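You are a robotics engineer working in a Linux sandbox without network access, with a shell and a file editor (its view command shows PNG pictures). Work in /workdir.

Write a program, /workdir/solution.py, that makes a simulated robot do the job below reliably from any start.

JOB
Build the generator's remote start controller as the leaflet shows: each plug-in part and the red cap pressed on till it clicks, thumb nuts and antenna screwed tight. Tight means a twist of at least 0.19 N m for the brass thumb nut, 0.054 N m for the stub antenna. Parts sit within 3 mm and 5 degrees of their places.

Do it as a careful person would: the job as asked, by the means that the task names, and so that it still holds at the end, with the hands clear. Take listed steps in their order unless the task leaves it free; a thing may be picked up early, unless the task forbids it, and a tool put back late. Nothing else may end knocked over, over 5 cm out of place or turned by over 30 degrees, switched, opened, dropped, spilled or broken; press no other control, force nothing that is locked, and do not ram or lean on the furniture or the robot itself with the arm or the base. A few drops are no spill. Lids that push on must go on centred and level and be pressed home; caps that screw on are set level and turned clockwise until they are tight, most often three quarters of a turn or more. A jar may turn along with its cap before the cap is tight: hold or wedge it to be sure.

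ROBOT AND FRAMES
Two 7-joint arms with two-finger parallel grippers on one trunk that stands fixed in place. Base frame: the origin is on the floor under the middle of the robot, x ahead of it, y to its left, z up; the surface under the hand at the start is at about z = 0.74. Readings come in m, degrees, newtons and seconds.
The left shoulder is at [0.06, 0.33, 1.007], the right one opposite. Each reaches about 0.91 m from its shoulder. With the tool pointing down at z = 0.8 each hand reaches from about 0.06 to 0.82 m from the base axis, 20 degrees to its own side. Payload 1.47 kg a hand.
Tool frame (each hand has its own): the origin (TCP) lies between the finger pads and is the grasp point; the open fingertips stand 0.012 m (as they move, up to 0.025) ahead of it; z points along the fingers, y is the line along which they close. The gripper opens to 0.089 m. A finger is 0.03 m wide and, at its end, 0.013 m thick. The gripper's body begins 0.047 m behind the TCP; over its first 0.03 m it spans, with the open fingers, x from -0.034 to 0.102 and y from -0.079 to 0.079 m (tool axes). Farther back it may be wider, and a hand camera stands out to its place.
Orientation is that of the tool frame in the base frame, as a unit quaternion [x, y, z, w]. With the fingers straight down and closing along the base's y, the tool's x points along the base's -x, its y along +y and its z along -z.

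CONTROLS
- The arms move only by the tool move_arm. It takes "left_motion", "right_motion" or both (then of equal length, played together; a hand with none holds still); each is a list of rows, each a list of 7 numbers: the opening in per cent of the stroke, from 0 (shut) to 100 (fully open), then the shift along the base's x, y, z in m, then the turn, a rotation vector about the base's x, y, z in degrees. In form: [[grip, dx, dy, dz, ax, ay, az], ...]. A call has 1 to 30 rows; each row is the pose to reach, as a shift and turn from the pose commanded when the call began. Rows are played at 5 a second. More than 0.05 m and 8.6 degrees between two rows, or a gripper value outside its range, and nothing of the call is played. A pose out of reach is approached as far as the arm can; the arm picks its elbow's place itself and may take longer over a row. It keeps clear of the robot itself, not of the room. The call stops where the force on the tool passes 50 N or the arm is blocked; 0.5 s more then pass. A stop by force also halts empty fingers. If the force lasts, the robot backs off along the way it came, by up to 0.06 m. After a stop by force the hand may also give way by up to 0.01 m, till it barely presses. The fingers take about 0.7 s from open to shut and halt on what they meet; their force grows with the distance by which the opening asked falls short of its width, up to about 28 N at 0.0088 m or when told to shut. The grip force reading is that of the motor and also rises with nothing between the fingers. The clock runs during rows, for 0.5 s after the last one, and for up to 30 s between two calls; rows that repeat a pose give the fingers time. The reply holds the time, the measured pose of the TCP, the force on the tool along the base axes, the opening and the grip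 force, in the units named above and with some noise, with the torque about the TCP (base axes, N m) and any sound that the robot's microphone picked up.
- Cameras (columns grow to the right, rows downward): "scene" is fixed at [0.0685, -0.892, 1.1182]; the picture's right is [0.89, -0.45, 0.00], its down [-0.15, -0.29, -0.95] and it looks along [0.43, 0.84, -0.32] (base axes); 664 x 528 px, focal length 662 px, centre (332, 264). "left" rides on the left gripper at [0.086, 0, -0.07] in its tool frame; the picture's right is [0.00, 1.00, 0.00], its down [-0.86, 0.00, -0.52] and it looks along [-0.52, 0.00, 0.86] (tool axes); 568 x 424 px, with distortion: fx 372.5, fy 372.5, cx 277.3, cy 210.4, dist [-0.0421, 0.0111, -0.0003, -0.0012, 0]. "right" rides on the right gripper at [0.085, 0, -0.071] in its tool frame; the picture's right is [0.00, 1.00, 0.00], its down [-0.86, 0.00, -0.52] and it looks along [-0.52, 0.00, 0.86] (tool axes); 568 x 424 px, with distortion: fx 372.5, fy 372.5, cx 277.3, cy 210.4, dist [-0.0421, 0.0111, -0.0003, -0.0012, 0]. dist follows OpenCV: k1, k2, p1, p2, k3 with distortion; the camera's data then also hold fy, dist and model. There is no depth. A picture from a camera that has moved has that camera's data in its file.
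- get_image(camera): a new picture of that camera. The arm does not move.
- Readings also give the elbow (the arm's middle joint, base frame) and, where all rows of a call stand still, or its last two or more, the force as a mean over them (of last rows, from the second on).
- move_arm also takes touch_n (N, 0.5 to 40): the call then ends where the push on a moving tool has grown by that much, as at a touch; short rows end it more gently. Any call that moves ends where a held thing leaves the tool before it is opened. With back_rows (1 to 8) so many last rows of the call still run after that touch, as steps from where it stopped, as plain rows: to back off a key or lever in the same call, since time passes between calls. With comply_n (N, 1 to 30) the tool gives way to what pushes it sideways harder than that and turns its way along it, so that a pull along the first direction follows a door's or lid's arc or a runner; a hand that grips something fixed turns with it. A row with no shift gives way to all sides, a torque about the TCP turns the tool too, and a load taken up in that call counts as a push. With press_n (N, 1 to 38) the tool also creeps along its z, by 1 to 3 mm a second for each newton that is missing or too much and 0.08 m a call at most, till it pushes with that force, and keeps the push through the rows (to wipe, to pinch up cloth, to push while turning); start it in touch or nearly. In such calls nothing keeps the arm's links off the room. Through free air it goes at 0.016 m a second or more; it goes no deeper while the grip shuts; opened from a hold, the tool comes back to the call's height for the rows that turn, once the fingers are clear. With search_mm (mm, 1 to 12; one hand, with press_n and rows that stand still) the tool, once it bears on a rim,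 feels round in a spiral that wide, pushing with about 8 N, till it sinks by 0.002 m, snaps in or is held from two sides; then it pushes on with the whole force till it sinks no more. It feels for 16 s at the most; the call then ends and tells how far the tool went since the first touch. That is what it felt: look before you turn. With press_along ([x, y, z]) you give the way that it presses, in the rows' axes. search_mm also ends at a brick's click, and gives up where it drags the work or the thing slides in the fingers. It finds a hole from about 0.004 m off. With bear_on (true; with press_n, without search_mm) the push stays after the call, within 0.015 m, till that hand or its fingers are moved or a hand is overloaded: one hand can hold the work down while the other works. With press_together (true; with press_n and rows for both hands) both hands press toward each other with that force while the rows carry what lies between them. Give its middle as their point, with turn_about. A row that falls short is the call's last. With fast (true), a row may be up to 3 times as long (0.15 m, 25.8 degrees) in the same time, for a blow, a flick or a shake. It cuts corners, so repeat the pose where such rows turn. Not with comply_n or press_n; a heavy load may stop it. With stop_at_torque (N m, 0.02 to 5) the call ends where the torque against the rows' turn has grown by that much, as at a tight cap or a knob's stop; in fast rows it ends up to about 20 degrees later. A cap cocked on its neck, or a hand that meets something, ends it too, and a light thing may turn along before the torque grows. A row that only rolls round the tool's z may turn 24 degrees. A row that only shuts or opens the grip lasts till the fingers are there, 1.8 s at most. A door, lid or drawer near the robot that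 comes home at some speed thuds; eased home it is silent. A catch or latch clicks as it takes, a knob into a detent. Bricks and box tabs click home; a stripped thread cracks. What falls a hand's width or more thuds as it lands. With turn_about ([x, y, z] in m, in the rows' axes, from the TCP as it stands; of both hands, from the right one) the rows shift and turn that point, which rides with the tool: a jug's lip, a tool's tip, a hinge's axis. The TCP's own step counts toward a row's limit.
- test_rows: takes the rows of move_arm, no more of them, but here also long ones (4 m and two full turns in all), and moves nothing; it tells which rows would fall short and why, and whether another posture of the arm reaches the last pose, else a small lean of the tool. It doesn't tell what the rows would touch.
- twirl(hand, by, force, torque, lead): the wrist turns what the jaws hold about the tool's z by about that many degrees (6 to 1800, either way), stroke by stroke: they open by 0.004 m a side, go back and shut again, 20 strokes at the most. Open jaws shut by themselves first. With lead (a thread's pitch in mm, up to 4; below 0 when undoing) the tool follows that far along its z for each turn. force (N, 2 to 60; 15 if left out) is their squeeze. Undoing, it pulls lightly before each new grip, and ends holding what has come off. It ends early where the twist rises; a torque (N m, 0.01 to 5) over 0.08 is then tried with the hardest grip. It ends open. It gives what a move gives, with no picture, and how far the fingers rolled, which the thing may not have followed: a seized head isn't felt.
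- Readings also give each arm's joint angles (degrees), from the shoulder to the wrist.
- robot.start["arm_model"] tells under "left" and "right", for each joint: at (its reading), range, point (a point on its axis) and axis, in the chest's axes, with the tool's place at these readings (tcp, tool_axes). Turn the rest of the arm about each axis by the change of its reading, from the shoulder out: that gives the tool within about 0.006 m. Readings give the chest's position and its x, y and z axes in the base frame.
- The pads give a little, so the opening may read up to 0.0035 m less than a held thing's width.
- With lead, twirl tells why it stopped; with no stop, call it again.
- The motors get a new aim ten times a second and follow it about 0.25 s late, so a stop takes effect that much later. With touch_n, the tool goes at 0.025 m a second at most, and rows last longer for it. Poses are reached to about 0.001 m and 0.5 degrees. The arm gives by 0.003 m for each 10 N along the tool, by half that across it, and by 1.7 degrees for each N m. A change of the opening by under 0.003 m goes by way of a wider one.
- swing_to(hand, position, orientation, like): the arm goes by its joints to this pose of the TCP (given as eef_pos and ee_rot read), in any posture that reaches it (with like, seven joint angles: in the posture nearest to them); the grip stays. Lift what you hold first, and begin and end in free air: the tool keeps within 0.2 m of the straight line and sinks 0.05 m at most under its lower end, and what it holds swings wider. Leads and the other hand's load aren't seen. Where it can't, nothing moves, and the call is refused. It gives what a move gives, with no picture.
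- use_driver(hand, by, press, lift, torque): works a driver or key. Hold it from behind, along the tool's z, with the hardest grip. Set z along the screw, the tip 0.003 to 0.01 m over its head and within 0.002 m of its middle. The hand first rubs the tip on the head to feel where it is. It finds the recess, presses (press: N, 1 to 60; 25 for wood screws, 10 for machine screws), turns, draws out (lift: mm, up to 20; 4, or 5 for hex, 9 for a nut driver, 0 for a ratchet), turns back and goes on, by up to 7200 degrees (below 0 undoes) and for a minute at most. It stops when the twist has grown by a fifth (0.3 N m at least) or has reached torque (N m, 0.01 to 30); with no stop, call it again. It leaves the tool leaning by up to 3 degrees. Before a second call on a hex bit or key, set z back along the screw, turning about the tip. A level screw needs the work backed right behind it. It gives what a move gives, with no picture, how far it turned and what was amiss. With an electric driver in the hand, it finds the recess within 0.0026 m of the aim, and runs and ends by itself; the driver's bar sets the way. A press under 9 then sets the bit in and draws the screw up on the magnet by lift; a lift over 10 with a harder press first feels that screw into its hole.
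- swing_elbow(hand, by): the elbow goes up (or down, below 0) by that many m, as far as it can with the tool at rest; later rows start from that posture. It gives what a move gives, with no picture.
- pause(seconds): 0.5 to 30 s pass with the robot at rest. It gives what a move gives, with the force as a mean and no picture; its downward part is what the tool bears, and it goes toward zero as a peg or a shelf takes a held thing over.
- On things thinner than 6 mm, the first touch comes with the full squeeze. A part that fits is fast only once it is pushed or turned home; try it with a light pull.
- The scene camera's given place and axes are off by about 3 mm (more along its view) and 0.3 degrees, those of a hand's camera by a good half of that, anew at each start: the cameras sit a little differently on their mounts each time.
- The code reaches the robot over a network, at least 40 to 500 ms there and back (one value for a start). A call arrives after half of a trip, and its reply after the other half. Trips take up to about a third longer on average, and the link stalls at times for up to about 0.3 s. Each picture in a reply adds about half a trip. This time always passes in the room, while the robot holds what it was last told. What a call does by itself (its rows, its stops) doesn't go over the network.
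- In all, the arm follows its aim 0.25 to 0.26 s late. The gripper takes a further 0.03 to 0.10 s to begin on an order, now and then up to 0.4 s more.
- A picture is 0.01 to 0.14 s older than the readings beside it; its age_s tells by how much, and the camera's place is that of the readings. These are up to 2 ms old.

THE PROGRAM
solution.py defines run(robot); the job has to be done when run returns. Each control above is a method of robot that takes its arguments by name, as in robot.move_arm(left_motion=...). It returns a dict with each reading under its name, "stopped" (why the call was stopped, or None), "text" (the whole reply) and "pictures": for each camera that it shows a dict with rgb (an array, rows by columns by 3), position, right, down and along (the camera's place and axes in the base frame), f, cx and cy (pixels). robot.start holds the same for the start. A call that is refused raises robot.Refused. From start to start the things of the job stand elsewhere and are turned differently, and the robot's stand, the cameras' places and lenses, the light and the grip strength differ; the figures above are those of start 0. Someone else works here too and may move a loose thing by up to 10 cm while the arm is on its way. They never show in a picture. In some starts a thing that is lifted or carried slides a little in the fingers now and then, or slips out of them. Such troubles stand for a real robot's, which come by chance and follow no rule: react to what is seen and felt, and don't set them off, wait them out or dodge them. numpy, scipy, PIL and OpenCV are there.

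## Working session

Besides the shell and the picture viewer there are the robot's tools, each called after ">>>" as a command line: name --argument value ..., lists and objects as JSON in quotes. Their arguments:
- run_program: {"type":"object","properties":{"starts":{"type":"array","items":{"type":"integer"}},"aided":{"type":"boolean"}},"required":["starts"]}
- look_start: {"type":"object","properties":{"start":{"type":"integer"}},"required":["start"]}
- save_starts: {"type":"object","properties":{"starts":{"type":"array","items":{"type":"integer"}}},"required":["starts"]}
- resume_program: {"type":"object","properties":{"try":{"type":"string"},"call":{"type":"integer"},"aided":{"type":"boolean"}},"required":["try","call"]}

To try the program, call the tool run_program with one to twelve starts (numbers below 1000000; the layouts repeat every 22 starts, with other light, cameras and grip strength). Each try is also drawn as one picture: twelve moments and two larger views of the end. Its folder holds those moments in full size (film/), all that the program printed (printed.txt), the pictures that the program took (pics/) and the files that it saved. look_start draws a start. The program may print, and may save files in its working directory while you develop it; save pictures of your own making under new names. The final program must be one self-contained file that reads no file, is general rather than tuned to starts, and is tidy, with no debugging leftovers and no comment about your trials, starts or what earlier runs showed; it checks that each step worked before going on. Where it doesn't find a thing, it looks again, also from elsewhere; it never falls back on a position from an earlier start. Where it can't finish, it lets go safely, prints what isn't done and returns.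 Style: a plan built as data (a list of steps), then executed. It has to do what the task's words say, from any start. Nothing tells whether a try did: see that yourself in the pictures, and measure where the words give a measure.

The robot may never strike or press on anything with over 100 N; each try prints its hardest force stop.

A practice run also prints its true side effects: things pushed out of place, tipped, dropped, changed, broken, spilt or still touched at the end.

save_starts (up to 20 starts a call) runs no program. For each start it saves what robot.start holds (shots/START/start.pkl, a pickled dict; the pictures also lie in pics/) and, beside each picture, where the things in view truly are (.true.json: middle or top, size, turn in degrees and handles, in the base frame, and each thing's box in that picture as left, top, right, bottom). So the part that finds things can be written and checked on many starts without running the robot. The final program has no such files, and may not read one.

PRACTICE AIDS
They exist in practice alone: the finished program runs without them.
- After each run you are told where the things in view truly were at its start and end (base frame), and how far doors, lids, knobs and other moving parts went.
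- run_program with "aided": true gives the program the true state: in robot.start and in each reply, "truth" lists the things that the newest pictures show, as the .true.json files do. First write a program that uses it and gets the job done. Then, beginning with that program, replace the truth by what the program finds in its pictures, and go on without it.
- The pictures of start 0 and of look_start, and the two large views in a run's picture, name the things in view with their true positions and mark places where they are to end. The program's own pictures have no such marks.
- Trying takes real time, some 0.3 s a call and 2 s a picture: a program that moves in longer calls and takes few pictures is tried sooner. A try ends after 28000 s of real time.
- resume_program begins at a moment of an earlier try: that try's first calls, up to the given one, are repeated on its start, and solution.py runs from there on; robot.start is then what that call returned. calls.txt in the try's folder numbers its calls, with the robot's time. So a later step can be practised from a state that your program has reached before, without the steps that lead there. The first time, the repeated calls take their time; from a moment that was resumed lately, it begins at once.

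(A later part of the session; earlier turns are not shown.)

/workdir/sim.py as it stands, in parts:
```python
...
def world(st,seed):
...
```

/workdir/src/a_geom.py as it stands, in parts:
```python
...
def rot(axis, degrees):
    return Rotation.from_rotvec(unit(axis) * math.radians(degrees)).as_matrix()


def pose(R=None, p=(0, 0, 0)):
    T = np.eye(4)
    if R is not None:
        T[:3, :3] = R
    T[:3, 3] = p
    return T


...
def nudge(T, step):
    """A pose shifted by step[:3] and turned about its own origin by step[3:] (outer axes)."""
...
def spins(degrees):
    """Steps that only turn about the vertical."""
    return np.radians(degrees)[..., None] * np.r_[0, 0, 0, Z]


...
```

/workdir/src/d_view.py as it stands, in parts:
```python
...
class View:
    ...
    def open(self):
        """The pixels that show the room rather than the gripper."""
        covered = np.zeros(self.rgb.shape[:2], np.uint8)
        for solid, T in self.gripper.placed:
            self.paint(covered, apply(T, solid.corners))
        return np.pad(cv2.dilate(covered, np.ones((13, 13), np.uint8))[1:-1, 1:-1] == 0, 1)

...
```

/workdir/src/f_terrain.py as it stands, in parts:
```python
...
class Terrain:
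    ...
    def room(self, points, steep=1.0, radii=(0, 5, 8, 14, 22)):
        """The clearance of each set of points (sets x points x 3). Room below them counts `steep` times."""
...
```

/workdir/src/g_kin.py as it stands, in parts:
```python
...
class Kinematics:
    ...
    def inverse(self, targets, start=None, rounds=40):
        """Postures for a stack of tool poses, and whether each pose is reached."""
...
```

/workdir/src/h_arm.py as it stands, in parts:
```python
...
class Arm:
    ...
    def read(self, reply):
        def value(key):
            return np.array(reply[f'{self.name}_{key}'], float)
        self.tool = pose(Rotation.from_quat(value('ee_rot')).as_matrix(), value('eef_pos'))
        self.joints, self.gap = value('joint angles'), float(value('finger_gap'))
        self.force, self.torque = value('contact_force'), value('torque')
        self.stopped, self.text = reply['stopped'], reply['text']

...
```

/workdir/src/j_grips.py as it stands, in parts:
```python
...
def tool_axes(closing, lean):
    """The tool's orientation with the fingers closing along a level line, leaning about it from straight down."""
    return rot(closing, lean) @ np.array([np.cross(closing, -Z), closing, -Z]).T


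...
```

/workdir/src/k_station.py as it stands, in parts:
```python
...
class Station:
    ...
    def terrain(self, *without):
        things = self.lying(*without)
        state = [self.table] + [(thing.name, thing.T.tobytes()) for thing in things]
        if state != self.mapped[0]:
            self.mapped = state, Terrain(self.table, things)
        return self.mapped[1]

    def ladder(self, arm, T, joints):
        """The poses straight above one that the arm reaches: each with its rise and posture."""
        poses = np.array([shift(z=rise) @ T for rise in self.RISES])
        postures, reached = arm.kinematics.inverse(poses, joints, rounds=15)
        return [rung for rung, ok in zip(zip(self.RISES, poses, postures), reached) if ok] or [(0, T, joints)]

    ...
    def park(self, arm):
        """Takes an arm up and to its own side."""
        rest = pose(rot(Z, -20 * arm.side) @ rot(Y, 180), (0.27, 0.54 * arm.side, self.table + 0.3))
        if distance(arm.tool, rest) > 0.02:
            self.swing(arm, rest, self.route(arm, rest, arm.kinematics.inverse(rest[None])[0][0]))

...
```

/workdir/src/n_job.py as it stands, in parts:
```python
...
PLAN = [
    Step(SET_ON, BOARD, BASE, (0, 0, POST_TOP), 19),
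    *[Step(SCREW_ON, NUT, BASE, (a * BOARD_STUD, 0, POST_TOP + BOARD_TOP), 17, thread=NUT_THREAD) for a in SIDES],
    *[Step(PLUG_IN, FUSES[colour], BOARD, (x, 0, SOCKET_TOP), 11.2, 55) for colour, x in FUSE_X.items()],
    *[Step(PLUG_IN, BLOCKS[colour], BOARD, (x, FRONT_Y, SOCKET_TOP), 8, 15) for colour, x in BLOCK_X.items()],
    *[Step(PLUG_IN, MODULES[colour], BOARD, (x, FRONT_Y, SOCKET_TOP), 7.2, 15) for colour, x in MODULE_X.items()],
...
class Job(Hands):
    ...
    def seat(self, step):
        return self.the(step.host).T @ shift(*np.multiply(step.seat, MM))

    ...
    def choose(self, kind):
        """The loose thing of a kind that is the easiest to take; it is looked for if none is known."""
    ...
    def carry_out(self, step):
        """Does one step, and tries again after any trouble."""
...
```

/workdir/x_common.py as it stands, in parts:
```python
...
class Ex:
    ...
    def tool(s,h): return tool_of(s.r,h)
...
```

```bash
cd /workdir; cat src/j_grips.py; cat sim.py
```

```text
# ---------------------------------------------------------------- ways to hold things

PAD_HALF, PAD_LENGTH = 15 * MM, 36 * MM
STEEPEST = 63
FIRM, SAFE = 0.45, 1.6
FINE = (1, 2, 3, 5)


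def tool_axes(closing, lean):
    """The tool's orientation with the fingers closing along a level line, leaning about it from straight down."""
    return rot(closing, lean) @ np.array([np.cross(closing, -Z), closing, -Z]).T


def square_ways(thing, most_lean=180):
    """Pairs of the thing's pose and a tool orientation in that frame at which the pads lie flat on it."""
    kind, T = thing.kind, thing.T
    if not kind.round:
        leans = [lean for lean in range(-180, 180, 5) if abs(lean) <= most_lean]
        return [(T, tool_axes(heading(yaw), lean)) for yaw in range(0, 360, 90) for lean in leans]
    T = T @ turn(Z, math.degrees(math.atan2(T[2, 1], T[2, 0])))
    leans = [lean for lean in range(-180, 180, 10) if abs(lean) <= most_lean]
    return [(twin, tool_axes(side * Y, lean)) for twin in T @ kind.symmetries[:12] for side in SIDES for lean in leans]


def rough_ways(thing):
    """The same for pinching it from any side, just to get it out of where it lies."""
    level = thing.T[:2, np.argmin(np.abs(thing.T[2, :3]))]
    yaws = math.degrees(math.atan2(level[1], level[0])) + np.arange(0, 360, 10)
    return [(thing.T, thing.T[:3, :3].T @ tool_axes(heading(yaw), lean)) for yaw in yaws for lean in range(-45, 46, 15)]


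@functools.cache
def finger_sweep(width_mm, slack_mm):
    """Points on the fingers as they close from `slack_mm` beside a thing onto it; the first eight are their tips' corners."""
    inner, outer = width_mm / 2 + 0.5, width_mm / 2 + slack_mm + 12.5
    points = [(x, y, 0) for x in (-15, 15) for y in (inner, outer)]
    points += [(x, y, 0) for x in np.linspace(-10, 10, 5) for y in (inner, (inner + outer) / 2, outer)]
    points += [(x, y, -z) for x in (-15, 15) for y in (inner, outer) for z in (4, 8, 13, 19, 26, 33)]
    points += [(x, y, -z) for x in (-15, 15) for y in np.linspace(inner, outer, 4)[1:3] for z in (0, 8, 19)]
    return np.array([(x, side * y, z) for x, y, z in points for side in SIDES]) * MM + fingertip(width_mm * MM) * Z


def hold_on(points, tips):
    """How well a pad covers the points that it presses on, for each place of its tip."""
    x, _, z = np.moveaxis(points[::1 + len(points) // 50] - tips[:, None], 2, 0)
    inside = np.minimum(PAD_HALF - np.abs(x), np.minimum(-z, z + PAD_LENGTH))
    return np.minimum(inside.max(1) / (8 * MM), 1) + np.minimum(np.mean(inside > 0, 1), 0.7) * np.clip(inside.max(1) / (2 * MM) - 1, 0, 1)


def grips_on(kind, ways, terrain):
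    """Grips that reach down on a thing as far as the terrain lets them, or less far."""
    asides = np.array([0] if kind.large else [-9, -4.5, 0, 4.5, 9] if kind.round else range(-18, 19, 3)) * MM
    backs = np.array([0, 1.5, 3, 5, 7, 9, 11, 14, 18]) * MM
    rows = []
    for way, (T, R) in enumerate(ways):
        up, local = T[2, :3] @ R, kind.handle_points @ R
        low, high = local[:, 1].min(), local[:, 1].max()
        width = round((high - low) / MM)
        if -up[2] < math.cos(math.radians(STEEPEST)) or abs(up[1]) > 0.7 or width > 75:
            continue
        sides = [local[np.abs(local[:, 1] - y) < MM] for y in (low, high)]
        middle = (sides[0].mean(0) + sides[1].mean(0)) / 2
        down, ahead = unit(-up * (1, 0, 1)), fingertip(width * MM) * Z
        tips = [middle[0], (low + high) / 2, middle[2]] + asides[:, None] * np.cross(Y, down)
        fingers = (finger_sweep(width, 1.5) + (tips - ahead)[:, None]) @ R.T
        placed = apply(T, fingers)
        drops = np.minimum((placed[..., 2] - terrain.height(placed, 1)).min(1) - 0.8 * MM,
                           (fingers[..., 2].min(1) - kind.floor) / max(T[2, 2], 0.01))
        tips = (tips[:, None] + (drops[:, None] - backs)[..., None] * down).reshape(-1, 3)
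        holds = np.minimum(*(hold_on(side, tips) for side in sides))
        skew = np.linalg.norm((sides[0].mean(0) - sides[1].mean(0))[::2]) / (high - low)
        cornered = not kind.round and np.abs(R[:, 1]).max() < 0.99
        firmness = holds - skew - np.abs(tips[:, 0] - middle[0]) / (60 * MM) - kind.large * width / 120 - 0.6 * cornered
        rows += [(T, pose(R, R @ (tips[k] - ahead)), width, firmness[k], way) for k in np.flatnonzero(holds > 0.18)]
    if not rows:
        return None
    return SimpleNamespace(**dict(zip(('starts', 'poses', 'widths', 'firmness', 'ways'), map(np.array, zip(*rows)))))


def rate_tools(arm, terrain, tools, widths, ways, slack_mm, tilt_cost):
    """How good each pose of the tool is, by tilt, room, reach and earlier failures (minus infinity: not possible)."""
    merit = -tilt_cost * (1 - tilt_of(tools) / 180) * 2
    room = np.where(tilt_of(tools) > 180 - STEEPEST, 5 * MM, 0)
    for stage, width in itertools.product(range(3), np.unique(widths)):
        chosen = np.flatnonzero((widths == width) & (room > 0.9 * MM))
        if len(chosen) and stage < 2:
            points = finger_sweep(width, slack_mm)[:None if stage else 8]
            room[chosen] = terrain.room(apply(tools[chosen], points), 3, FINE)
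        elif len(chosen):
            room[chosen] = np.minimum(room[chosen], terrain.room(apply(tools[chosen], palm_outline(width)), 1, (3, 8)) * 0.63)
    merit = np.where(room > 0.9 * MM, merit + np.sqrt(np.maximum(room, 0) / (5 * MM)), -np.inf)
    chosen = np.flatnonzero(np.isfinite(merit))
    if arm and len(chosen):
        chosen = chosen[np.argsort(-np.linalg.norm(apply(tools[chosen], -0.2 * Z) - arm.kinematics.shoulder, axis=1))]
        _, farthest, way = np.unique(ways[chosen], return_index=True, return_inverse=True)
        merit[chosen] += arm.ease(terrain, tools[chosen[farthest]])[way]
        for tool in arm.tried:
            merit -= 0.4 * ((distance(tools, tool) < 15 * MM) & (angle_between(tools, tool) < 13))
    return merit


def rate_taking(arm, terrain, grips, chosen):
    """The merits of the chosen grips where the thing lies, firmness included."""
    tools = grips.starts[chosen] @ grips.poses[chosen]
    firmness = grips.firmness[chosen] - np.maximum(0.7 - grips.firmness[chosen], 0)
    return firmness + rate_tools(arm, terrain, tools, grips.widths[chosen], grips.ways[chosen], 1.5, 0.5)


def rate_at(arm, terrain, grips, chosen, places, tilt_cost):
    """The merits of the chosen grips with the thing at each of some places (grips x places)."""
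    g, p = (index.ravel() for index in np.meshgrid(chosen, np.arange(len(places)), indexing='ij'))
    ways = grips.ways[g] * len(places) + p
    return rate_tools(arm, terrain, places[p] @ grips.poses[g], grips.widths[g], ways, 2, tilt_cost).reshape(len(chosen), len(places))


def best_of(grips, chosen, merits, count):
    """The places in `chosen` of the best grips, two of each way at the most."""
    order, taken = np.argsort(-merits)[:np.isfinite(merits).sum()], collections.Counter()
    kept = []
    for k in order:
        taken[grips.ways[chosen[k]]] += 1
        if taken[grips.ways[chosen[k]]] <= 2 and len(kept) < count:
            kept.append(k)
    return np.array(kept, int)


def planned_grip(arm, terrain, grips, k, goal, merit):
    """A grip to carry out, with the fingers as far open as the room beside the thing allows."""
    tool, width = grips.starts[k] @ grips.poses[k], grips.widths[k]
    rooms = {slack: terrain.room(apply(tool, finger_sweep(width, slack)), 20, FINE) for slack in (6, 4.5, 3, 2.2, 1.5)}
    slack = max(rooms, key=lambda slack: min(slack * MM, 1.3 * rooms[slack]))
    return SimpleNamespace(arm=arm, start=grips.starts[k], pose=grips.poses[k], width=width * MM, slack=slack * MM,
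                           goal=goal, merit=merit, firmness=grips.firmness[k])


def safety(grip):
    """How safe a grip is, by its firmness and the room for the fingers (2 at best)."""
    return min(grip.firmness, 1) + min(grip.slack / (2.2 * MM), 1) if grip else -1


def direct_grip(arms, terrain, thing, goals, most_lean):
    """The best grip for taking a thing from where it lies to one of the goals, or None."""
    grips, options = grips_on(thing.kind, square_ways(thing, most_lean), terrain), []
    for arm in arms if grips else ():
        taking = rate_taking(arm, terrain, grips, slice(None))
        if thing.kind is ANTENNA:
            taking[np.linalg.norm(grips.poses[:, :2, 3], axis=1) > MM] = -np.inf
        chosen = np.argsort(-taking)[:min(np.isfinite(taking).sum(), 6000 // len(goals))]
        if len(chosen):
            merits = taking[chosen, None] + rate_at(arm, terrain, grips, chosen, goals, 1.5)
            k, goal = np.unravel_index(merits.argmax(), merits.shape)
            if np.isfinite(merits.max()):
                options.append(planned_grip(arm, terrain, grips, chosen[k], goals[goal], merits.max()))
    return max(options, key=lambda grip: grip.merit, default=None)


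def laid_down(kind, T):
    """A thing in T's orientation, lying on the plane z = 0 with its middle over the origin."""
    T = pose(T[:3, :3])
    return shift(*-apply(T, kind.shape.middle)[:2], -apply(T, kind.shape.corners)[:, 2].min()) @ T


@functools.cache
def bare_floor():
    return Terrain(0.0, [])


def stage_at(kind, rest):
    """A way to leave a part lying, with the grips that take it from there."""
    T, upright = laid_down(kind, rest), tilt_of(rest) < 1
    grips = grips_on(kind, square_ways(Thing(kind, T), 0 if upright else 60), bare_floor())
    if not grips:
        return SimpleNamespace(T=T, upright=upright, grips=None)
    tools = SimpleNamespace(poses=grips.starts @ grips.poses, widths=grips.widths, ways=grips.ways)
    return SimpleNamespace(T=T, upright=upright, grips=grips, tools=tools, taking=rate_taking(None, bare_floor(), grips, slice(None)))


@functools.cache
def stages_of(kind):
    """The ways to leave a kind of part: upright if it stands so, and on its sides."""
    sides = [turn(Y, kind.side_tilt)] if kind.side_tilt else [rest for rest in kind.rests if 70 < tilt_of(rest) < 110]
    return [stage_at(kind, rest) for rest in [np.eye(4)] * kind.stands + sides]


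def ways_on(arms, terrain, kind, stage, goals, most_lean):
    """How to go on from a stage: (arm, grips, their worth) for taking the part to a goal, or for standing it up."""
    grips, options = stage.grips, []
    leans, usable = 180 - tilt_of(grips.poses), np.isfinite(stage.taking) & (grips.firmness > FIRM)
    for arm in arms:
        chosen = np.flatnonzero(usable & (leans < most_lean + 1))
        if len(goals) and len(chosen):
            chosen = chosen[best_of(grips, chosen, stage.taking[chosen], 24) if len(goals) > 2 else slice(None)]
            options.append((arm, chosen, grips.firmness[chosen] + rate_at(arm, terrain, grips, chosen, goals, 1.5).max(1) + 1))
        if kind.stands and not stage.upright:
            chosen = np.flatnonzero(usable)
            options.append((arm, chosen, grips.firmness[chosen] - 0.02 * np.abs(leans[chosen] - 40) - 1.5))
    best = [best_of(grips, chosen, worth + stage.taking[chosen] - grips.firmness[chosen], 10) for _, chosen, worth in options]
    return [(arm, chosen[k], worth[k]) for (arm, chosen, worth), k in zip(options, best) if len(k)]


def staging_grip(arms, terrain, thing, spots, goals, most_lean, rough=False, gap=0.0):
    """The best grip for laying a part on one of the free spots so that it is better to take from there, or None.

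    A rough grip lays it down as it lay; with a gap it is let go that far above the spot."""
    kind, options = thing.kind, []
    grips = grips_on(kind, rough_ways(thing) if rough else square_ways(thing), terrain)
    if not grips:
        return None
    takings = {arm: rate_taking(arm, terrain, grips, slice(None)) for arm in arms}
    yaws = np.array([turn(Z, yaw) for yaw in range(0, 360, 20)])
    standing = kind.stands and tilt_of(thing.T) < 20
    for stage in [stage_at(kind, thing.T)] if rough else stages_of(kind)[:1 if standing else None]:
        onward = ways_on(arms, terrain, kind, stage, goals, most_lean) if stage.grips else []

        @functools.cache
        def prospects(spot):
            worths = [np.full(len(yaws), 3.0 if stage.upright and not standing else -2.0)]
            for next_arm, chosen, worth in onward:
                worths.append((worth[:, None] + rate_at(next_arm, terrain, stage.tools, chosen, shift(*spot) @ yaws, 0.5)).max(0))
            return np.max(worths, 0)

        for (arm, taking), twin in itertools.product(takings.items(), kind.symmetries[:1 if rough else None:12 if kind.round else 1]):
            usable, laid = np.flatnonzero(np.isfinite(taking)), shift(z=gap) @ stage.T @ twin
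            first = usable[best_of(grips, usable, taking[usable] + rate_at(None, bare_floor(), grips, usable, laid[None], 0.5)[:, 0], 10)]
            for spot, worth in spots[arm] if len(first) else ():
                places = shift(*spot) @ yaws @ laid
                merits = taking[first, None] + rate_at(arm, terrain, grips, first, places, 0.5)
                if np.isfinite(merits.max()):
                    merits += prospects(tuple(spot)) + worth - len(thing.stays) * (not stage.upright)
                    k, place = np.unravel_index(merits.argmax(), merits.shape)
                    options.append(planned_grip(arm, terrain, grips, first[k], places[place], merits.max()))
    return max(options, key=lambda grip: grip.merit, default=None)


def sliding_grip(arms, terrain, thing, on_table):
    """The best pinch for sliding a part a little along the table to where it can be gripped firmly, or None."""
    stage, pinches = stage_at(thing.kind, thing.T), grips_on(thing.kind, rough_ways(thing), terrain)
    if not (stage.grips and pinches):
        return None
    here, offsets = shift(*thing.centre[:2], terrain.table), np.arange(-30, 31, 6) * MM
    steps = np.array([(x, y, 0, 0, 0, math.radians(yaw)) for x in offsets for y in offsets for yaw in (0, -25, 25, -50, 50)])
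    paths = np.stack([nudge(here, share * steps) for share in (0.25, 0.5, 0.75, 1)], 1)
    outlines = apply((paths @ stage.T).reshape(-1, 4, 4), thing.shape.outside[::3]).reshape(len(steps), -1, 3)
    clear = (terrain.height(outlines).max(1) < terrain.table + 0.5 * MM) & on_table(paths[:, -1, :3, 3], 0.02)
    firm = np.flatnonzero((stage.grips.firmness > 0.7) & (np.round(tilt_of(stage.grips.poses)) % 15 == 0))
    firm = firm[best_of(stage.grips, firm, stage.taking[firm], 30)]
    if not (clear.any() and len(firm)):
        return None
    paths, steps, options = paths[clear], steps[clear], []
    worths = np.max([stage.grips.firmness[firm, None] + rate_at(arm, terrain, stage.tools, firm, paths[:, -1], 0.5) for arm in arms], (0, 1))
    worths -= np.linalg.norm(steps[:, :2], axis=1) / 0.06 + np.abs(steps[:, 5]) / 2
    for arm in arms:
        taking = rate_taking(arm, terrain, pinches, slice(None))
        first = best_of(pinches, np.arange(len(taking)), taking, 12)
        for k in np.argsort(-worths)[:min(np.isfinite(worths).sum(), 20) if len(first) else 0]:
            places = shift(z=MM) @ paths[k] @ inv(here) @ thing.T
            merits = taking[first] + rate_at(arm, terrain, pinches, first, places, 0.5).min(1) + worths[k]
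            if np.isfinite(merits.max()):
                options.append(planned_grip(arm, terrain, pinches, first[merits.argmax()], places[-1], merits.max()))
    return max(options, key=lambda grip: grip.merit, default=None)
"""planner-only simulation: python3 sim.py LAYOUT[:seed] ..."""
from dev import *
import traceback
class SimArm(Arm):
    between=0
    def call(s,*a,**k): raise RuntimeError
    def play(s,steps,openings=None,**o):
        steps=np.asarray(steps,float); T=nudge(s.tool,steps[-1]); q,ok=s.kinematics.inverse(T[None],s.joints,rounds=25)
        s.stopped=None; s.tool,s.joints=T,q[0]
        if not ok[0] and distance(s.kinematics.forward(q)[0][0],T)>3*MM: s.notes.append('SHORT')
        s.gap=max(s.opening,s.between if s.opening==0 else 0)
    def swing(s,target,joints): s.tool,s.joints,s.stopped=target,joints,None
    def picture(s): return 1
class Sim(Job):
    TRIES=4
    def inspect(s,thing): s.close_views(s.nearest_arm(thing.centre),thing)
    def still_there(s,*a): return True
    def measure_hold(s,arm): s.check_load(arm)
    def take(s,thing,grip):
        grip.arm.between=grip.width
        s.notes.append(f"{thing.name.split()[-1][:3]}{tilt_of(thing.T):.0f}:{grip.arm.name[0]}{180-tilt_of(grip.start@grip.pose):.0f}/{180-tilt_of(grip.goal@grip.pose):.0f} w{grip.width*1e3:.0f} f{grip.firmness:.1f} s{grip.slack*1e3:.0f}")
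        s.count+=1; Job.take(s,thing,grip)
    def slide(s,thing,grip):
        grip.arm.between=grip.width; d=step_between(thing.T@shift(*thing.shape.middle),grip.goal@shift(*thing.shape.middle))
        s.notes.append(f"SLIDE {grip.arm.name[0]}{180-tilt_of(grip.start@grip.pose):.0f} w{grip.width*1e3:.0f} F{grip.firmness:.1f} s{grip.slack*1e3:.0f} by {d[0]*1e3:.0f},{d[1]*1e3:.0f},{d[5]*57.3:.0f}"); Job.slide(s,thing,grip)
    def travel(s,*a):
        try: Job.travel(s,*a)
        except Trouble as e: s.notes.append('TRAVEL:'+str(e)[-12:]+str([x.tool[:3,3].round(2).tolist() for x in s.arms])); raise
    def put_down(s,arm,goal):
        thing=arm.load; Job.put_down(s,arm,goal); k=thing.kind
        down=-goal[2,:3]; rests=[r@sy for r in k.rests for sy in k.symmetries]; r=max(rests,key=lambda r:-r[2,:3]@down)
        R=align(goal[:3,:3]@-r[2,:3],-Z)@goal[:3,:3]; c=apply(goal,k.shape.middle)
        thing.T=shift(c[0],c[1],float(s.terrain(thing).height(c)))@laid_down(k,pose(R)); s.notes.append(f"->({c[0]:.2f},{c[1]:.2f})")
    def start(s,step,grip,depth,force):
        goal=s.aim(step,grip); arm=grip.arm; arm.move(goal@inv(arm.hold)); arm.clicked=True; s.check_load(arm)
        return SimpleNamespace(thing=arm.load,arm=arm,goal=goal,width=arm.gap,turned=1e4,doubtful=False)
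    def check_place(s,step,placed): placed.thing.T=placed.goal
    def run_down(s,placed,thread,tool,span): s.notes.append(f'span{span} j{placed.arm.joints[6]:.0f}'); return True
    def recover(s,t):
        for a in s.arms: a.load=None
SimArm.twirl=lambda s,*a,**k:(720,False)
import dev; dev.Arm=SimArm
CAL,PARTS_=pickle.load(open('cal.pkl','rb')),pickle.load(open('parts.pkl','rb'))
def world(st,seed):
    r=FakeRobot(); r.start=pickle.load(open(f'shots/{st}/start.pkl','rb')); S=Sim(r)
    S.things=[Thing(BYNAME[n],T) for n,T in CAL[st]['things']+PARTS_[st]]
    rng=np.random.default_rng(seed or 0); base=S.the(BASE).centre
    for k in S.missing():
        S.things.append(Thing(k,shift(-1,0,0)))
    for t in S.things:
        if t.kind.large or not (t.centre[0]<0 or seed and rng.random()<0.5 and t.kind is not ANTENNA): continue
        while True:
            p=np.array([base[0]+rng.uniform(-0.13,0.26),base[1]+rng.uniform(-0.5,0.5),0.74]); rests=[r for r in t.kind.rests if t.kind.footing(-r[2,:3])>1.5*MM or t.kind.round and tilt_of(r)<100 and t.kind is not CAP]
            T=shift(*p)@laid_down(t.kind,turn(Z,rng.uniform(0,360))@rests[rng.integers(len(rests))])
            if S.terrain(t).height(apply(T,t.shape.outside),3).max()<0.7405: t.T=T; break
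    return S
for a in sys.argv[1:]:
    st,_,seed=a.partition(':'); S=world(int(st),int(seed or 0)); t0=time.process_time(); S.count=0; lines=[]
    for k,step in enumerate(PLAN):
        S.notes=S.left.notes=S.right.notes=[]; n=S.count
        import io; buf=io.StringIO()
        try:
            with contextlib.redirect_stdout(buf): S.carry_out(step)
        except Trouble as e: S.notes.append('GAVEUP'); S.recover(None)
        except Exception: print(k,traceback.format_exc()[-420:]); sys.exit()
        tr=buf.getvalue().strip().split('\n')
        weak=any(float(x)<0.55 for x in re.findall(r' f(-?[\d.]+)',' '.join(S.notes)))
        if tr[0] or S.count-n>3 or weak or re.search('SHORT|SLIDE|TRAVEL',' '.join(S.notes)) or os.environ.get('V'): lines.append(f"  {k}: {' '.join(S.notes)[:520]} {set(x.split(': ')[-1] for x in tr if x) or ''}")
    print(a,'base',S.the(BASE).centre[:2].round(2),'takes',S.count,'cpu',round(time.process_time()-t0)); print('\n'.join(lines),flush=True)
```

```bash
cd /workdir; cat x_dev.py x_all.py; cat st.sh lg.sh; cat src/a_geom.py
```

```text
# ======================= development harness
import time,json,os,pickle,traceback
cv2.setNumThreads(1)
LOG=open('log.txt','w')
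T0=time.time()
def log(*a):
    print(*a,file=LOG,flush=True)
np.set_printoptions(precision=4,suppress=True,linewidth=200)
START=int(os.getcwd().split('start')[-1].split('_')[0]) if 'start' in os.getcwd() else 0
KINDS={k.name:k for k in [BOARD,COVER,RELAY,NUT,CAP,ANTENNA,*FUSES.values(),*BLOCKS.values(),*MODULES.values()]}
class Spy:
    """logs every call"""
    def __init__(s,robot):
        s.robot=robot; s.Refused=robot.Refused; s.start=robot.start; s.n=0; s.truths=[]; s.truth=robot.start.get('truth'); s.pics=[]; s.last=robot.start
    def __getattr__(s,name):
        f=getattr(s.robot,name)
        def g(**kw):
            s.n+=1
            h=kw.get('hand') or kw.get('camera') or ('left' if 'left_motion' in kw else 'right')
            if h=='scene': h='right'
            try: r=f(**kw)
            except s.Refused as e:
                log(s.n,name,'REFUSED',e); raise
            if name!='get_image': s.last=r
            extra=[l for l in r['text'].split('\n') if l.strip() and not l.startswith(('left_','right_','chest','time_s','left j','right j'))]
            opts={k:(np.round(v,3).tolist() if not isinstance(v,(str,bool)) else v) for k,v in kw.items() if 'motion' not in k and k not in('hand','camera','position','orientation','like')}
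            rows=kw.get(h+'_motion')
            if rows: opts['n']=len(rows); opts['to']=[round(rows[-1][0])]+np.round(np.array(rows[-1][1:])*[1e3,1e3,1e3,1,1,1],1).tolist()
            if name=='get_image':
                log(s.n,'pic',h[0])
                s.pics.append((s.n,h,s.last[h+'_finger_gap']))
                if r.get('truth') is not None: s.truth=r['truth']; s.truths.append((s.n,r['truth']))
            else:
                log(s.n,name[:5],h[0],r['time_s'],opts or '','p',(np.array(r[h+'_eef_pos'])*1e3).round(1).tolist(),'F',list(r[h+'_contact_force']),'T',list(r[h+'_torque']),'g',round(r[h+'_finger_gap']*1e3,1),r[h+'_grasp_force'],*[e.replace('the commanded pose now lies on the row\'s line, as far along as the tool got','').replace('the force on the tool changed by as much as was asked','TOUCH') for e in extra])
            return r
        return g
def saved_truth():
    th={}
    for c in ['scene','left','right']:
        for t in json.load(open(f'/workdir/shots/{START%22}/pics/000_{c}.true.json'))['things']: th[(t['name'],tuple(t['centre']))]=t
    return list(th.values())
def rough_world(st):
    """things from the saved truth, upright guesses"""
    for t in saved_truth():
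        k=KINDS[t['name']]
        R=rot(Z,t['yaw'])@rot(Y,t['tilt'])
        st.things.append(Thing(k,pose(R,t['centre'])@shift(*-k.shape.middle)))
    cover=[t for t in st.things if t.kind is COVER][0]
    c=cover.centre
    base=Thing(BASE,pose(rot(Z,-90),(c[0]-0.235,c[1],0.74)))
    st.things+=[base,Thing(LEAFLET,pose(rot(Z,-90),(c[0]+0.10,c[1],0.74))),Thing(TRAY,base.T@shift(0.32,0.01))]
    return base
BYNAME={k.name:k for k in [BASE,TRAY,PEG_BOARD,LEAFLET,BOARD,COVER,*PARTS]}
def mm(T): return (step_between(np.eye(4),T)*np.r_[[1000]*3,[57.3]*3]).round(2).tolist()
def save(S,spy,tag):
    st=dict(n=spy.n,table=S.table,things=[(t.name,t.T,t.fitted) for t in S.things],start=spy.first,
            arms=[(a.camera.fix,a.camera.balance,a.camera.room,a.mount,a.opening,S.things.index(a.load) if a.load else None,a.hold) for a in S.arms])
    pickle.dump(st,open(f'/workdir/states/{START}_{tag}.pkl','wb')); log('SAVED',tag,'call',spy.n)
def restore(robot,tag,cls):
    st=pickle.load(open(f'/workdir/states/{START}_{tag}.pkl','rb'))
    spy=Spy(robot); now=spy.start; spy.start=spy.first=st['start']; S=cls(spy); spy.n=st['n']
    S.table=st['table']; S.things=[]
    for n,T,f in st['things']: S.things.append(Thing(BYNAME[n],T)); S.things[-1].fitted=S.things[-1].sure=f
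    r=robot.pause(seconds=0.5); spy.n+=1; spy.last=r
    for a,(fix,bal,room,mount,op,load,hold) in zip(S.arms,st['arms']):
        a.camera.fix,a.camera.balance,a.camera.room,a.mount,a.opening,a.hold=fix,bal,room,mount,op,hold
        a.camera.materials=material_densities(bal); a.load=None if load is None else S.things[load]; a.read(r)
    return spy,S
def known_world(robot,cls):
    spy=Spy(robot); spy.first=robot.start; S=cls(spy); C=pickle.load(open('/workdir/cal.pkl','rb'))[START]
    S.table=0.74
    S.things=[Thing(BYNAME[n],T) for n,T in C['things']+pickle.load(open('/workdir/parts.pkl','rb'))[START]]
    for a in S.arms:
        a.camera.fix,a.camera.balance=C[a.name][1:]
        learn_colours(a.camera,[View(robot.start['pictures'][a.name],a.camera)])
    return spy,S
def seat(kind,k=0):
    if kind is RELAY: return shift(RELAY_X[k]*MM,RELAY_Y*MM,SOCKET_TOP*MM)
    for D,Xs,y in ((FUSES,FUSE_X,0),(BLOCKS,BLOCK_X,FRONT_Y),(MODULES,MODULE_X,FRONT_Y)):
        for c,kk in D.items():
            if kk is kind: return shift(Xs[c]*MM,y*MM,SOCKET_TOP*MM)
def shot(view,things,tag,scale=2):
    im=cv2.resize(view.rgb[...,::-1],None,fx=scale,fy=scale,interpolation=cv2.INTER_CUBIC)
    for k,t in enumerate(things):
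        s,T=t.shape,t.T
        seen=s.edges_seen(apply(inv(T),view.eye)); P=s.edges.points[seen]; d=s.edges.spans[seen]*0.25
        ok=view.shows(apply(T,P))
        a=(view.project(apply(T,P-d))+0.5)*scale-0.5; b=(view.project(apply(T,P+d))+0.5)*scale-0.5
        for p,q in zip(a[ok],b[ok]): cv2.line(im,tuple((p*16).astype(int)),tuple((q*16).astype(int)),(255,255,0) if k==0 else (255,0,255),1,cv2.LINE_AA,4)
    c=((view.project(things[0].centre)+0.5)*scale).astype(int); h=150 if not things[0].kind.large else 2000
    cv2.imwrite(f'o_{tag}.jpg',im[max(c[1]-h,0):max(c[1]+h,10),max(c[0]-h,0):max(c[0]+h,10)][::-1,::-1] if 0<c[0]<1100 and 0<c[1]<840 else im)
def vs_truth(spy,thing):
    c=[t for t in spy.truth or () if t['name']==thing.name]
    if not c: return ''
    t=min(c,key=lambda t:np.linalg.norm(t['centre']-thing.centre))
    return f"TRUTH d {((thing.centre-t['centre'])*1e3).round(1).tolist()} tilt {tilt_of(thing.T):.0f}/{t['tilt']} yaw {yaw_of(thing.T):.0f}/{t['yaw']:.0f}"
def pack(v,S):
    return dict(png=cv2.imencode('.png',v.rgb)[1],stated=v.stated,f=v.f,centre=v.centre,dist=v.dist,cam=int(v.camera is S.right.camera),gripper=[(s.__dict__,T) for s,T in v.gripper.placed])
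class Dev(Job):
    """the job with logs and overlays"""
    def n(s): return s.left.robot.n
    def vs(s,thing): return vs_truth(s.left.robot,thing)
    def inspect(s,thing):
        T=thing.T; t0=time.process_time()
        try: Job.inspect(s,thing)
        finally:
            sup=s.support(thing,thing.T,thing.views) if thing.kind.large else assess(thing.shape,thing.T,[Evidence(v,s.lying(thing)) for v in thing.views]).support
            log('INSPECT',thing.name,'at',(thing.centre*1e3).round().tolist(),'tilt',round(float(tilt_of(thing.T)),1),'moved',round(float(distance(T,thing.T))*1e3,1),'support',round(float(sup),2),'cpu',round(time.process_time()-t0),s.vs(thing))
            for k,v in enumerate(thing.views): shot(v,[thing],f'{s.n():03d}_insp{k}')
            s.dump('insp',thing,T,thing.views)
    def take(s,thing,grip):
        log('TAKE',thing.name,grip.arm.name,'tilt',round(180-float(tilt_of(grip.start@grip.pose))),round(180-float(tilt_of(grip.goal@grip.pose))),'firm',round(grip.firmness,2),'slack',grip.slack,'width',grip.width,'goal',mm(grip.goal)[:3],round(float(tilt_of(grip.goal))))
        Job.take(s,thing,grip)
    def still_there(s,thing,view):
        ok=Job.still_there(s,thing,view)
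        if not ok: s.dump('there',thing,thing.T,[view]); shot(view,[thing],f'{s.n():03d}_there')
        if not thing.kind.large:
            f=assess(thing.shape,thing.T,[Evidence(view,s.lying(thing))]); log('THERE',ok,round(float(f.area)),round(float(f.odds),1),round(float(f.support),2),s.vs(thing))
        else: log('THERE',ok,round(s.support(thing,thing.T,[view]),2),s.vs(thing))
        return ok
    def rise(s,thing,seat,views):
        r=Job.rise(s,thing,seat,views); t=Thing(thing.kind,shift(z=r or 0)@seat)
        f=assess(t.shape,t.T,[Evidence(view,s.lying(thing)) for view in views]); log('RISE',r if r is None else round(r*1e3,1),len(views),round(float(f.area)),round(float(f.odds),1),round(float(f.support),2),s.vs(t))
        shot(views[0],[t],f'{s.n():03d}_rise'); s.dump('rise',thing,seat,views); return r
    def dump(s,tag,thing,T,views,**more):
        pickle.dump(dict(name=thing.name,T=T,views=[pack(v,s) for v in views],things=[(t.name,t.T,t.fitted) for t in s.lying(thing)],truth=s.left.robot.truth,
            cams=[(a.camera.fix,a.camera.balance) for a in s.arms],**more),open(f'd_{s.n():04d}_{tag}.pkl','wb'))
    def longest_roll(s,placed,tips):
        r=Job.longest_roll(s,placed,tips); log('ROLL',round(yaw_of(r[0])),r[1]); return r
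    def twist(s,*a,**k):
        r=Job.twist(s,*a,**k); log('TWIST',r); return r
    def push(s,arm,thing):
        log('PUSH'); Job.push(s,arm,thing)
    def measure_hold(s,arm):
        h=arm.hold; pic=arm.picture; views=[]
        arm.picture=lambda:(views.append(pic()),views[-1])[1]
        try: Job.measure_hold(s,arm)
        finally: del arm.picture
        t=arm.load; s.dump('hold',t,arm.tool@h,views,tool=arm.tool,source=arm.source); f=assess(t.shape,t.T,[Evidence(views[0],s.lying(),True)])
        log('HOLD',(step_between(h@shift(*t.shape.middle),arm.hold@shift(*t.shape.middle))*np.r_[[1000]*3,[57.3]*3]).round(1).tolist(),round(float(f.area)),round(float(f.odds),1),round(float(f.support),2),s.vs(t)); shot(views[0],[t],f'{s.n():03d}_hold')
    def height(s,arm,goal):
        h=Job.height(s,arm,goal); log('HEIGHT',round(h*1e3,1),'off',((arm.load.T[:2,3]-goal[:2,3])*1e3).round(1)); return h
    def release(s,arm,slack):
        log('RELEASE',arm.load.name,mm(arm.tool@arm.hold)); Job.release(s,arm,slack)
    def recover(s,trouble):
        log('RECOVER',trouble); Job.recover(s,trouble)
def do_steps(S,spy,steps):
    for k in steps:
        step=PLAN[k]; log('=== STEP',k,step.kind.name,'cpu',round(time.process_time()))
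        try: S.carry_out(step)
        except Trouble as e: log('GAVE UP',e); print('GAVE UP',k,e); S.recover(None)
        save(S,spy,f's{k}')
    S.finish()
def guarded(f):
    def run(robot):
        try: f(robot)
        except Exception: log(traceback.format_exc()); print(traceback.format_exc()[-600:])
    return run
@guarded
def run(robot):
    spy=Spy(robot); spy.first=robot.start; S=Dev(spy); S.TRIES=7; bad=[]
    S.survey(); log('SURVEYED',spy.last['time_s'],'cpu',round(time.process_time()),'missing',[k.name for k in S.missing()]); save(S,spy,'s-1')
    for t in S.things: log('THING',t.name,(t.centre*1e3).round().tolist(),round(float(tilt_of(t.T))))
    for k,step in enumerate(PLAN):
        if k not in json.load(open('/workdir/steps.json')).get(str(START),range(20)): continue
        log('=== STEP',k,step.kind.name,'cpu',round(time.process_time()))
        try: S.carry_out(step); save(S,spy,f's{k}')
        except Trouble as e:
            log('GAVE UP',e); bad.append(k)
            try: S.recover(None)
            except Trouble as e: log('RECOVER FAILED',e)
            if k in (0,15) or len(bad)>3: break
    print('ALL DONE' if not bad else f'GAVE UP {bad}')
    S.finish()
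#!/bin/bash
# st.sh RUN STEP [width]: short log of a step
awk -v k=$2 '/^=== STEP/{on=($3==k)} on' runs/$1/log.txt | grep -vE "^[0-9]+ pic" | sed -E "s/'stop_at_torque'/sat/; s/; the commanded pose is now the measured one//; s/'press_along': \[0, 0, -1\], //; s/move_ /mv /; s/'//g; s/, / /g; s/stopped in row ([0-9]+) \((left|right) hand\)/STOP\1/; s/the (left|right) tool went since the first touch/went/; s/it sank and bears again or is held from two sides/sank/; s/-?0\.0 /0 /g; s/the torque grew by the amount asked/TORQ/; s/fingers rolled/rolled/; s/stopped: the twist at the wrist rose to the torque asked for/ROSE/; s/brass thumb //" | cut -c1-${3:-170}
#!/bin/bash
# lg.sh RUN FROM TO : short log lines
awk -v a=$2 -v b=$3 '$1 ~ /^[0-9]+$/ {n=$1} n>=a && n<=b' runs/$1/log.txt | grep -vE "^[0-9]+ pic" | sed -E "s/'stop_at_torque'/sat/; s/; the commanded pose is now the measured one//; s/'press_along': \[0, 0, -1\], //; s/move_ /mv /; s/'//g; s/, / /g; s/stopped in row ([0-9]+) \((left|right) hand\)/STOP\1/; s/the (left|right) tool went since the first touch/went/; s/it sank and bears again or is held from two sides/sank/; s/-?0\.0 /0 /g" | cut -c1-${4:-215}
import collections
import contextlib
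import functools
import itertools
import math
import re
from types import SimpleNamespace

import cv2
import numpy as np
from scipy import ndimage
from scipy.spatial import ConvexHull
from scipy.spatial.transform import Rotation

MM = 1e-3
X, Y, Z = np.eye(3)


# ---------------------------------------------------------------- poses

def unit(v):
    v = np.asarray(v, float)
    return v / np.maximum(np.linalg.norm(v, axis=-1, keepdims=True), 1e-12)


def rot(axis, degrees):
    return Rotation.from_rotvec(unit(axis) * math.radians(degrees)).as_matrix()


def pose(R=None, p=(0, 0, 0)):
    T = np.eye(4)
    if R is not None:
        T[:3, :3] = R
    T[:3, 3] = p
    return T


def shift(x=0.0, y=0.0, z=0.0):
    return pose(p=(x, y, z))


def turn(axis, degrees):
    return pose(rot(axis, degrees))


def inv(T):
    return np.linalg.inv(T)


def apply(T, points):
    """Points (n x 3, or one) under a pose or under a stack of poses."""
    points = np.asarray(points)
    if points.ndim == 1:
        return T[..., :3, :3] @ points + T[..., :3, 3]
    return points @ np.swapaxes(T[..., :3, :3], -1, -2) + T[..., None, :3, 3]


def rotvec(R):
    return Rotation.from_matrix(R).as_rotvec()


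def angle_between(A, B):
    """Degrees between the orientations of two poses."""
    cosine = (np.einsum('...ij,...ij->...', A[..., :3, :3], B[..., :3, :3]) - 1) / 2
    return np.degrees(np.arccos(np.clip(cosine, -1, 1)))


def distance(A, B):
    return np.linalg.norm(A[..., :3, 3] - B[..., :3, 3], axis=-1)


def tilt_of(T):
    """Degrees by which a pose's z leans from the vertical."""
    return np.degrees(np.arccos(np.clip(T[..., 2, 2], -1, 1)))


def yaw_of(T):
    return math.degrees(math.atan2(T[1, 0], T[0, 0]))


def nudge(T, step):
    """A pose shifted by step[:3] and turned about its own origin by step[3:] (outer axes)."""
    step = np.asarray(step, float)
    out = np.array(np.broadcast_to(T, step.shape[:-1] + (4, 4)))
    spin = Rotation.from_rotvec(step[..., 3:].reshape(-1, 3)).as_matrix()
    out[..., :3, :3] = spin.reshape(step.shape[:-1] + (3, 3)) @ out[..., :3, :3]
    out[..., :3, 3] += step[..., :3]
    return out


def spins(degrees):
    """Steps that only turn about the vertical."""
    return np.radians(degrees)[..., None] * np.r_[0, 0, 0, Z]


def step_between(A, B):
    return np.r_[B[:3, 3] - A[:3, 3], rotvec(B[:3, :3] @ A[:3, :3].T)]


def align(a, b):
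    """The smallest rotation that takes direction a to direction b."""
    a, b = unit(a), unit(b)
    axis = np.cross(a, b)
    if np.linalg.norm(axis) < 1e-8:
        axis = np.cross(a, X if abs(a[0]) < 0.9 else Y)
    return rot(axis, math.degrees(math.acos(np.clip(a @ b, -1, 1))))


def heading(degrees):
    return np.array([math.cos(math.radians(degrees)), math.sin(math.radians(degrees)), 0.0])
```

```bash
cd /workdir; cat > t31.py <<'EOF'
import sys; sys.argv=sys.argv[:1]+[]
exec(open('sim.py').read().split('for a in sys.argv[1:]:')[0])
st=int(os.environ.get('ST',16))
S=world(st,0); S.count=0; S.notes=S.left.notes=S.right.notes=[]
# fit everything up to 16 directly
for k,step in enumerate(PLAN[:16]):
    t=S.choose(step.kind); t.T=S.seat(step); t.fitted=True
for k in (16,17):
    S.carry_out(PLAN[k]); print(k,S.notes[-3:])
for arm in S.arms:
    print(arm.name,arm.tool[:3,3].round(3),arm.joints.round(), 'room',arm.room(S.terrain(),arm.joints[None])*1e3)
    rest = pose(rot(Z, -20 * arm.side) @ rot(Y, 180), (0.27, 0.54 * arm.side, S.table + 0.3))
    q=arm.kinematics.inverse(rest[None]); print(q)
    A=S.ladder(arm,arm.tool,arm.joints); B=S.ladder(arm,rest,q[0][0])
    for a in A: print('A',a[0],a[2].round(),(arm.room(S.terrain(),a[2][None])*1e3).round(1))
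    for a in B: print('B',a[0],a[2].round(),(arm.room(S.terrain(),a[2][None])*1e3).round(1))
    print(arm.kinematics.limits)
EOF
python3 t31.py 2>&1 | cut -c1-200 | head -70
```

```text
16 ['nut0:l0/0 w25 f1.7 s6', 'span46 j-36']
17 ['span46 j-36', 'nut0:l0/0 w25 f1.7 s6', 'span46 j177']
left [ 0.495 -0.098  0.835] [ 17.  41.  36.  90. -27.  59. 175.] room [8.]
(array([[-92.419, -45.   ,  33.099, 135.579,  23.033,  85.324,  90.111]]), array([False]))
A 0 [ 17.  41.  36.  90. -27.  59. 175.] [8.]
B 0.012 [-92. -45.  32. 134.  22.  87.  90.] [22.]
B 0.03 [-94. -45.  32. 130.  22.  90.  90.] [22.]
B 0.06 [-95. -44.  31. 125.  21.  94.  90.] [22.]
B 0.1 [-97. -42.  30. 117.  20. 100.  90.] [22.]
B 0.15 [-99. -38.  30. 106.  19. 107.  91.] [22.]
B 0.21 [-100.  -30.   31.   90.   17.  115.   94.] [22.]
[[-175.  175.]
 [-116.  118.]
 [-175.  175.]
 [  -3.  181.]
 [-175.  175.]
 [ -95.  178.]
 [-175.  175.]]
right [ 0.27 -0.54  1.04] [-91. -45.  32. 136.  22.  85.  91.] room [22.]
(array([[-92.464, -45.   ,  33.051, 135.599,  23.016,  85.348,  90.075]]), array([False]))
A 0 [-91. -45.  32. 136.  22.  85.  91.] [22.]
A 0.012 [-92. -45.  32. 134.  22.  87.  91.] [22.]
A 0.03 [-93. -45.  31. 130.  21.  90.  91.] [22.]
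A 0.06 [-94. -43.  31. 125.  21.  94.  91.] [22.]
A 0.1 [-96. -41.  30. 117.  19. 100.  91.] [22.]
A 0.15 [-98. -37.  29. 106.  18. 107.  92.] [22.]
A 0.21 [-99. -30.  30.  91.  16. 115.  95.] [22.]
B 0.012 [-92. -45.  32. 134.  22.  87.  90.] [22.]
B 0.03 [-94. -45.  32. 130.  22.  90.  90.] [22.]
B 0.06 [-95. -44.  31. 125.  21.  94.  90.] [22.]
B 0.1 [-97. -42.  30. 117.  20. 100.  90.] [22.]
B 0.15 [-99. -38.  30. 106.  19. 107.  91.] [22.]
B 0.21 [-100.  -30.   30.   90.   17.  115.   94.] [22.]
[[-175.  175.]
 [-116.  118.]
 [-175.  175.]
 [  -3.  181.]
 [-175.  175.]
 [ -95.  178.]
 [-175.  175.]]
```

```bash
cd /workdir; cat > t32.py <<'EOF'
import sys; sys.argv=sys.argv[:1]+[]
exec(open('sim.py').read().split('for a in sys.argv[1:]:')[0])
S=world(16,0)
for arm in S.arms:
  first=pose(tool_axes(Y,0),(0.495,-0.098*arm.side,0.79))
  q=arm.kinematics.inverse(first[None]); print(arm.name,q)
  yaws=q[0][0,6]-np.arange(-150,151,50)
  q=arm.kinematics.inverse(nudge(first,spins(yaws))); print(q[0].round(),q[1])
  for p in [(0.27,0.54,0.3),(0.31,0.55,0.3),(0.3,0.56,0.3),(0.3,0.56,0.33)]:
    rest = pose(rot(Z, -20 * arm.side) @ rot(Y, 180), (p[0], p[1] * arm.side, S.table + p[2]))
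    print(p,arm.kinematics.inverse(rest[None]))
EOF
python3 t32.py 2>&1 | cut -c1-200 | head -70; diff old/src_c/n_job.py src/n_job.py | grep -n "yaws"; grep -n "rest = " old/src_c/k_station.py
```

```text
left (array([[  17.213,   44.931,   34.884,   90.721,  -29.963,   53.964, -117.799]]), array([ True]))
[[  17.   45.   35.   91.  -30.   54.  -86.]
 [  17.   45.   35.   91.  -30.   54. -136.]
 [  17.   45.   35.   91.  -30.   54.  174.]
 [  17.   45.   35.   91.  -30.   54.  124.]
 [  17.   45.   35.   91.  -30.   54.   74.]
 [  17.   45.   35.   91.  -30.   54.   24.]
 [  17.   45.   35.   91.  -30.   54.  -26.]] [ True  True False  True  True  True  True]
(0.27, 0.54, 0.3) (array([[-92.419, -45.   ,  33.099, 135.579,  23.033,  85.324,  90.111]]), array([False]))
(0.31, 0.55, 0.3) (array([[-86.966, -36.445,  34.533, 130.882,  19.94 ,  80.991,  98.732]]), array([ True]))
(0.3, 0.56, 0.3) (array([[-89.451, -36.608,  34.527, 130.966,  20.013,  81.062,  96.202]]), array([ True]))
(0.3, 0.56, 0.33) (array([[-91.707, -36.814,  34.407, 125.88 ,  19.845,  86.059,  95.591]]), array([ True]))
right (array([[  17.162,   44.892,   34.884,   90.801,  -29.95 ,   53.934, -117.785]]), array([ True]))
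[[  17.   45.   35.   91.  -30.   54. -150.]
 [  17.   45.   35.   91.  -30.   54. -100.]
 [  17.   45.   35.   91.  -30.   54.  -50.]
 [  17.   45.   35.   91.  -30.   54.   -0.]
 [  17.   45.   35.   91.  -30.   54.   50.]
 [  17.   45.   35.   91.  -30.   54.  100.]
 [  17.   45.   35.   91.  -30.   54.  150.]] [ True  True  True  True  True  True  True]
(0.27, 0.54, 0.3) (array([[-92.464, -45.   ,  33.051, 135.599,  23.016,  85.348,  90.075]]), array([False]))
(0.31, 0.55, 0.3) (array([[-87.076, -36.502,  34.53 , 130.905,  19.97 ,  81.032,  98.656]]), array([ True]))
(0.3, 0.56, 0.3) (array([[-89.562, -36.663,  34.525, 130.987,  20.042,  81.101,  96.126]]), array([ True]))
(0.3, 0.56, 0.33) (array([[-91.822, -36.87 ,  34.403, 125.9  ,  19.874,  86.1  ,  95.512]]), array([ True]))
2:<         yaws = np.arange(160, -161, -2) - arm.kinematics.inverse(first[None])[0][0, 6]
4:>         yaws = arm.kinematics.inverse(first[None])[0][0, 6] - np.arange(-150, 151, 2)
79:        rest = pose(rot(Z, -20 * arm.side) @ rot(Y, 180), (0.3, 0.45 * arm.side, self.table + 0.3))
```

```bash
cd /workdir; python3 - <<'EOF'
import re
p='src/n_job.py'; s=open(p).read()
s=s.replace("yaws = arm.kinematics.inverse(first[None])[0][0, 6] - np.arange(-150, 151, 2)","yaws = np.arange(150, -151, -2) - arm.side * arm.kinematics.inverse(first[None])[0][0, 6]")
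open(p,'w').write(s)
p='src/k_station.py'; s=open(p).read()
s=s.replace("(0.27, 0.54 * arm.side, self.table + 0.3)","(0.31, 0.55 * arm.side, self.table + 0.3)")
open(p,'w').write(s)
EOF
(timeout 560 python3 sim.py 16 17 19 > /tmp/s1.txt 2>&1 &) ; timeout 560 python3 sim.py 15 14 18 > /tmp/s2.txt 2>&1; sleep 20; cut -c1-330 /tmp/s1.txt /tmp/s2.txt | head -60
```

```text
16 base [0.5  0.05] takes 26 cpu 144
  3: SLIDE r0 w33 F0.0 s3 by 18,-18,0 fus87:r37/50 w29 f0.6 s6 
  4: SLIDE r0 w29 F0.6 s2 by -6,-0,50 fus87:l37/50 w29 f0.8 s6 
  10: mod178:l0/0 w36 f1.2 s2 ->(0.52,0.34) mod180:l60/41 w36 f0.4 s6 ->(0.52,0.34) mod79:l34/45 w36 f1.6 s6 ->(0.46,0.34) mod0:l0/0 w26 f1.6 s6 
17 base [0.35 0.  ] takes 35 cpu 312
  3: SLIDE r30 w42 F-0.6 s3 by -18,12,0 fus87:l52/35 w29 f0.8 s6 
  18: cap180:r0/0 w38 f1.7 s6 ->(0.58,-0.32) cap180:r0/0 w38 f1.7 s6 ->(0.58,-0.32) cap180:r0/0 w37 f1.7 s6 ->(0.58,-0.38) cap180:r0/0 w38 f1.7 s6 ->(0.58,-0.38) cap180:r0/0 w38 f1.7 s6 ->(0.58,-0.26) cap180:r0/0 w38 f1.7 s6 ->(0.58,-0.26) cap180:r0/0 w37 f1.7 s6 ->(0.58,-0.44) cap180:r0/0 w38 f1.7 s6 ->(0.58,-0.44) cap180:r0/0 
15 base [ 0.55 -0.05] takes 24 cpu 118
  3: SLIDE r15 w33 F0.3 s6 by 0,0,-25 fus87:r47/40 w29 f0.7 s6 
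  6: SLIDE l0 w29 F0.8 s2 by -6,-0,-50 fus87:r32/55 w29 f1.0 s6 
14 base [ 0.55 -0.05] takes 32 cpu 192
  5: fus87:r0/0 w40 f-0.7 s6 ->(0.60,-0.45) fus87:r62/25 w29 f0.8 s6 
  6: SLIDE r0 w33 F0.2 s6 by -18,0,0 fus87:r37/50 w29 f0.6 s6 
  12: rel90:l15/15 w40 f1.6 s6 ->(0.54,0.34) rel90:r0/0 w28 f1.6 s6 ->(0.60,-0.31) rel90:r30/60 w28 f1.4 s6 ->(0.60,-0.31) rel0:r0/0 w22 f1.6 s6 
18 base [ 0.54 -0.05] takes 30 cpu 184
  0: nut0:r0/0 w25 f1.7 s6 ->(0.52,-0.38) cap0:l0/0 w38 f1.7 s6 ->(0.52,0.46) nut36:r10/30 w25 f1.4 s6 ->(0.60,-0.45) boa0:l0/0 w24 f1.2 s6 
```

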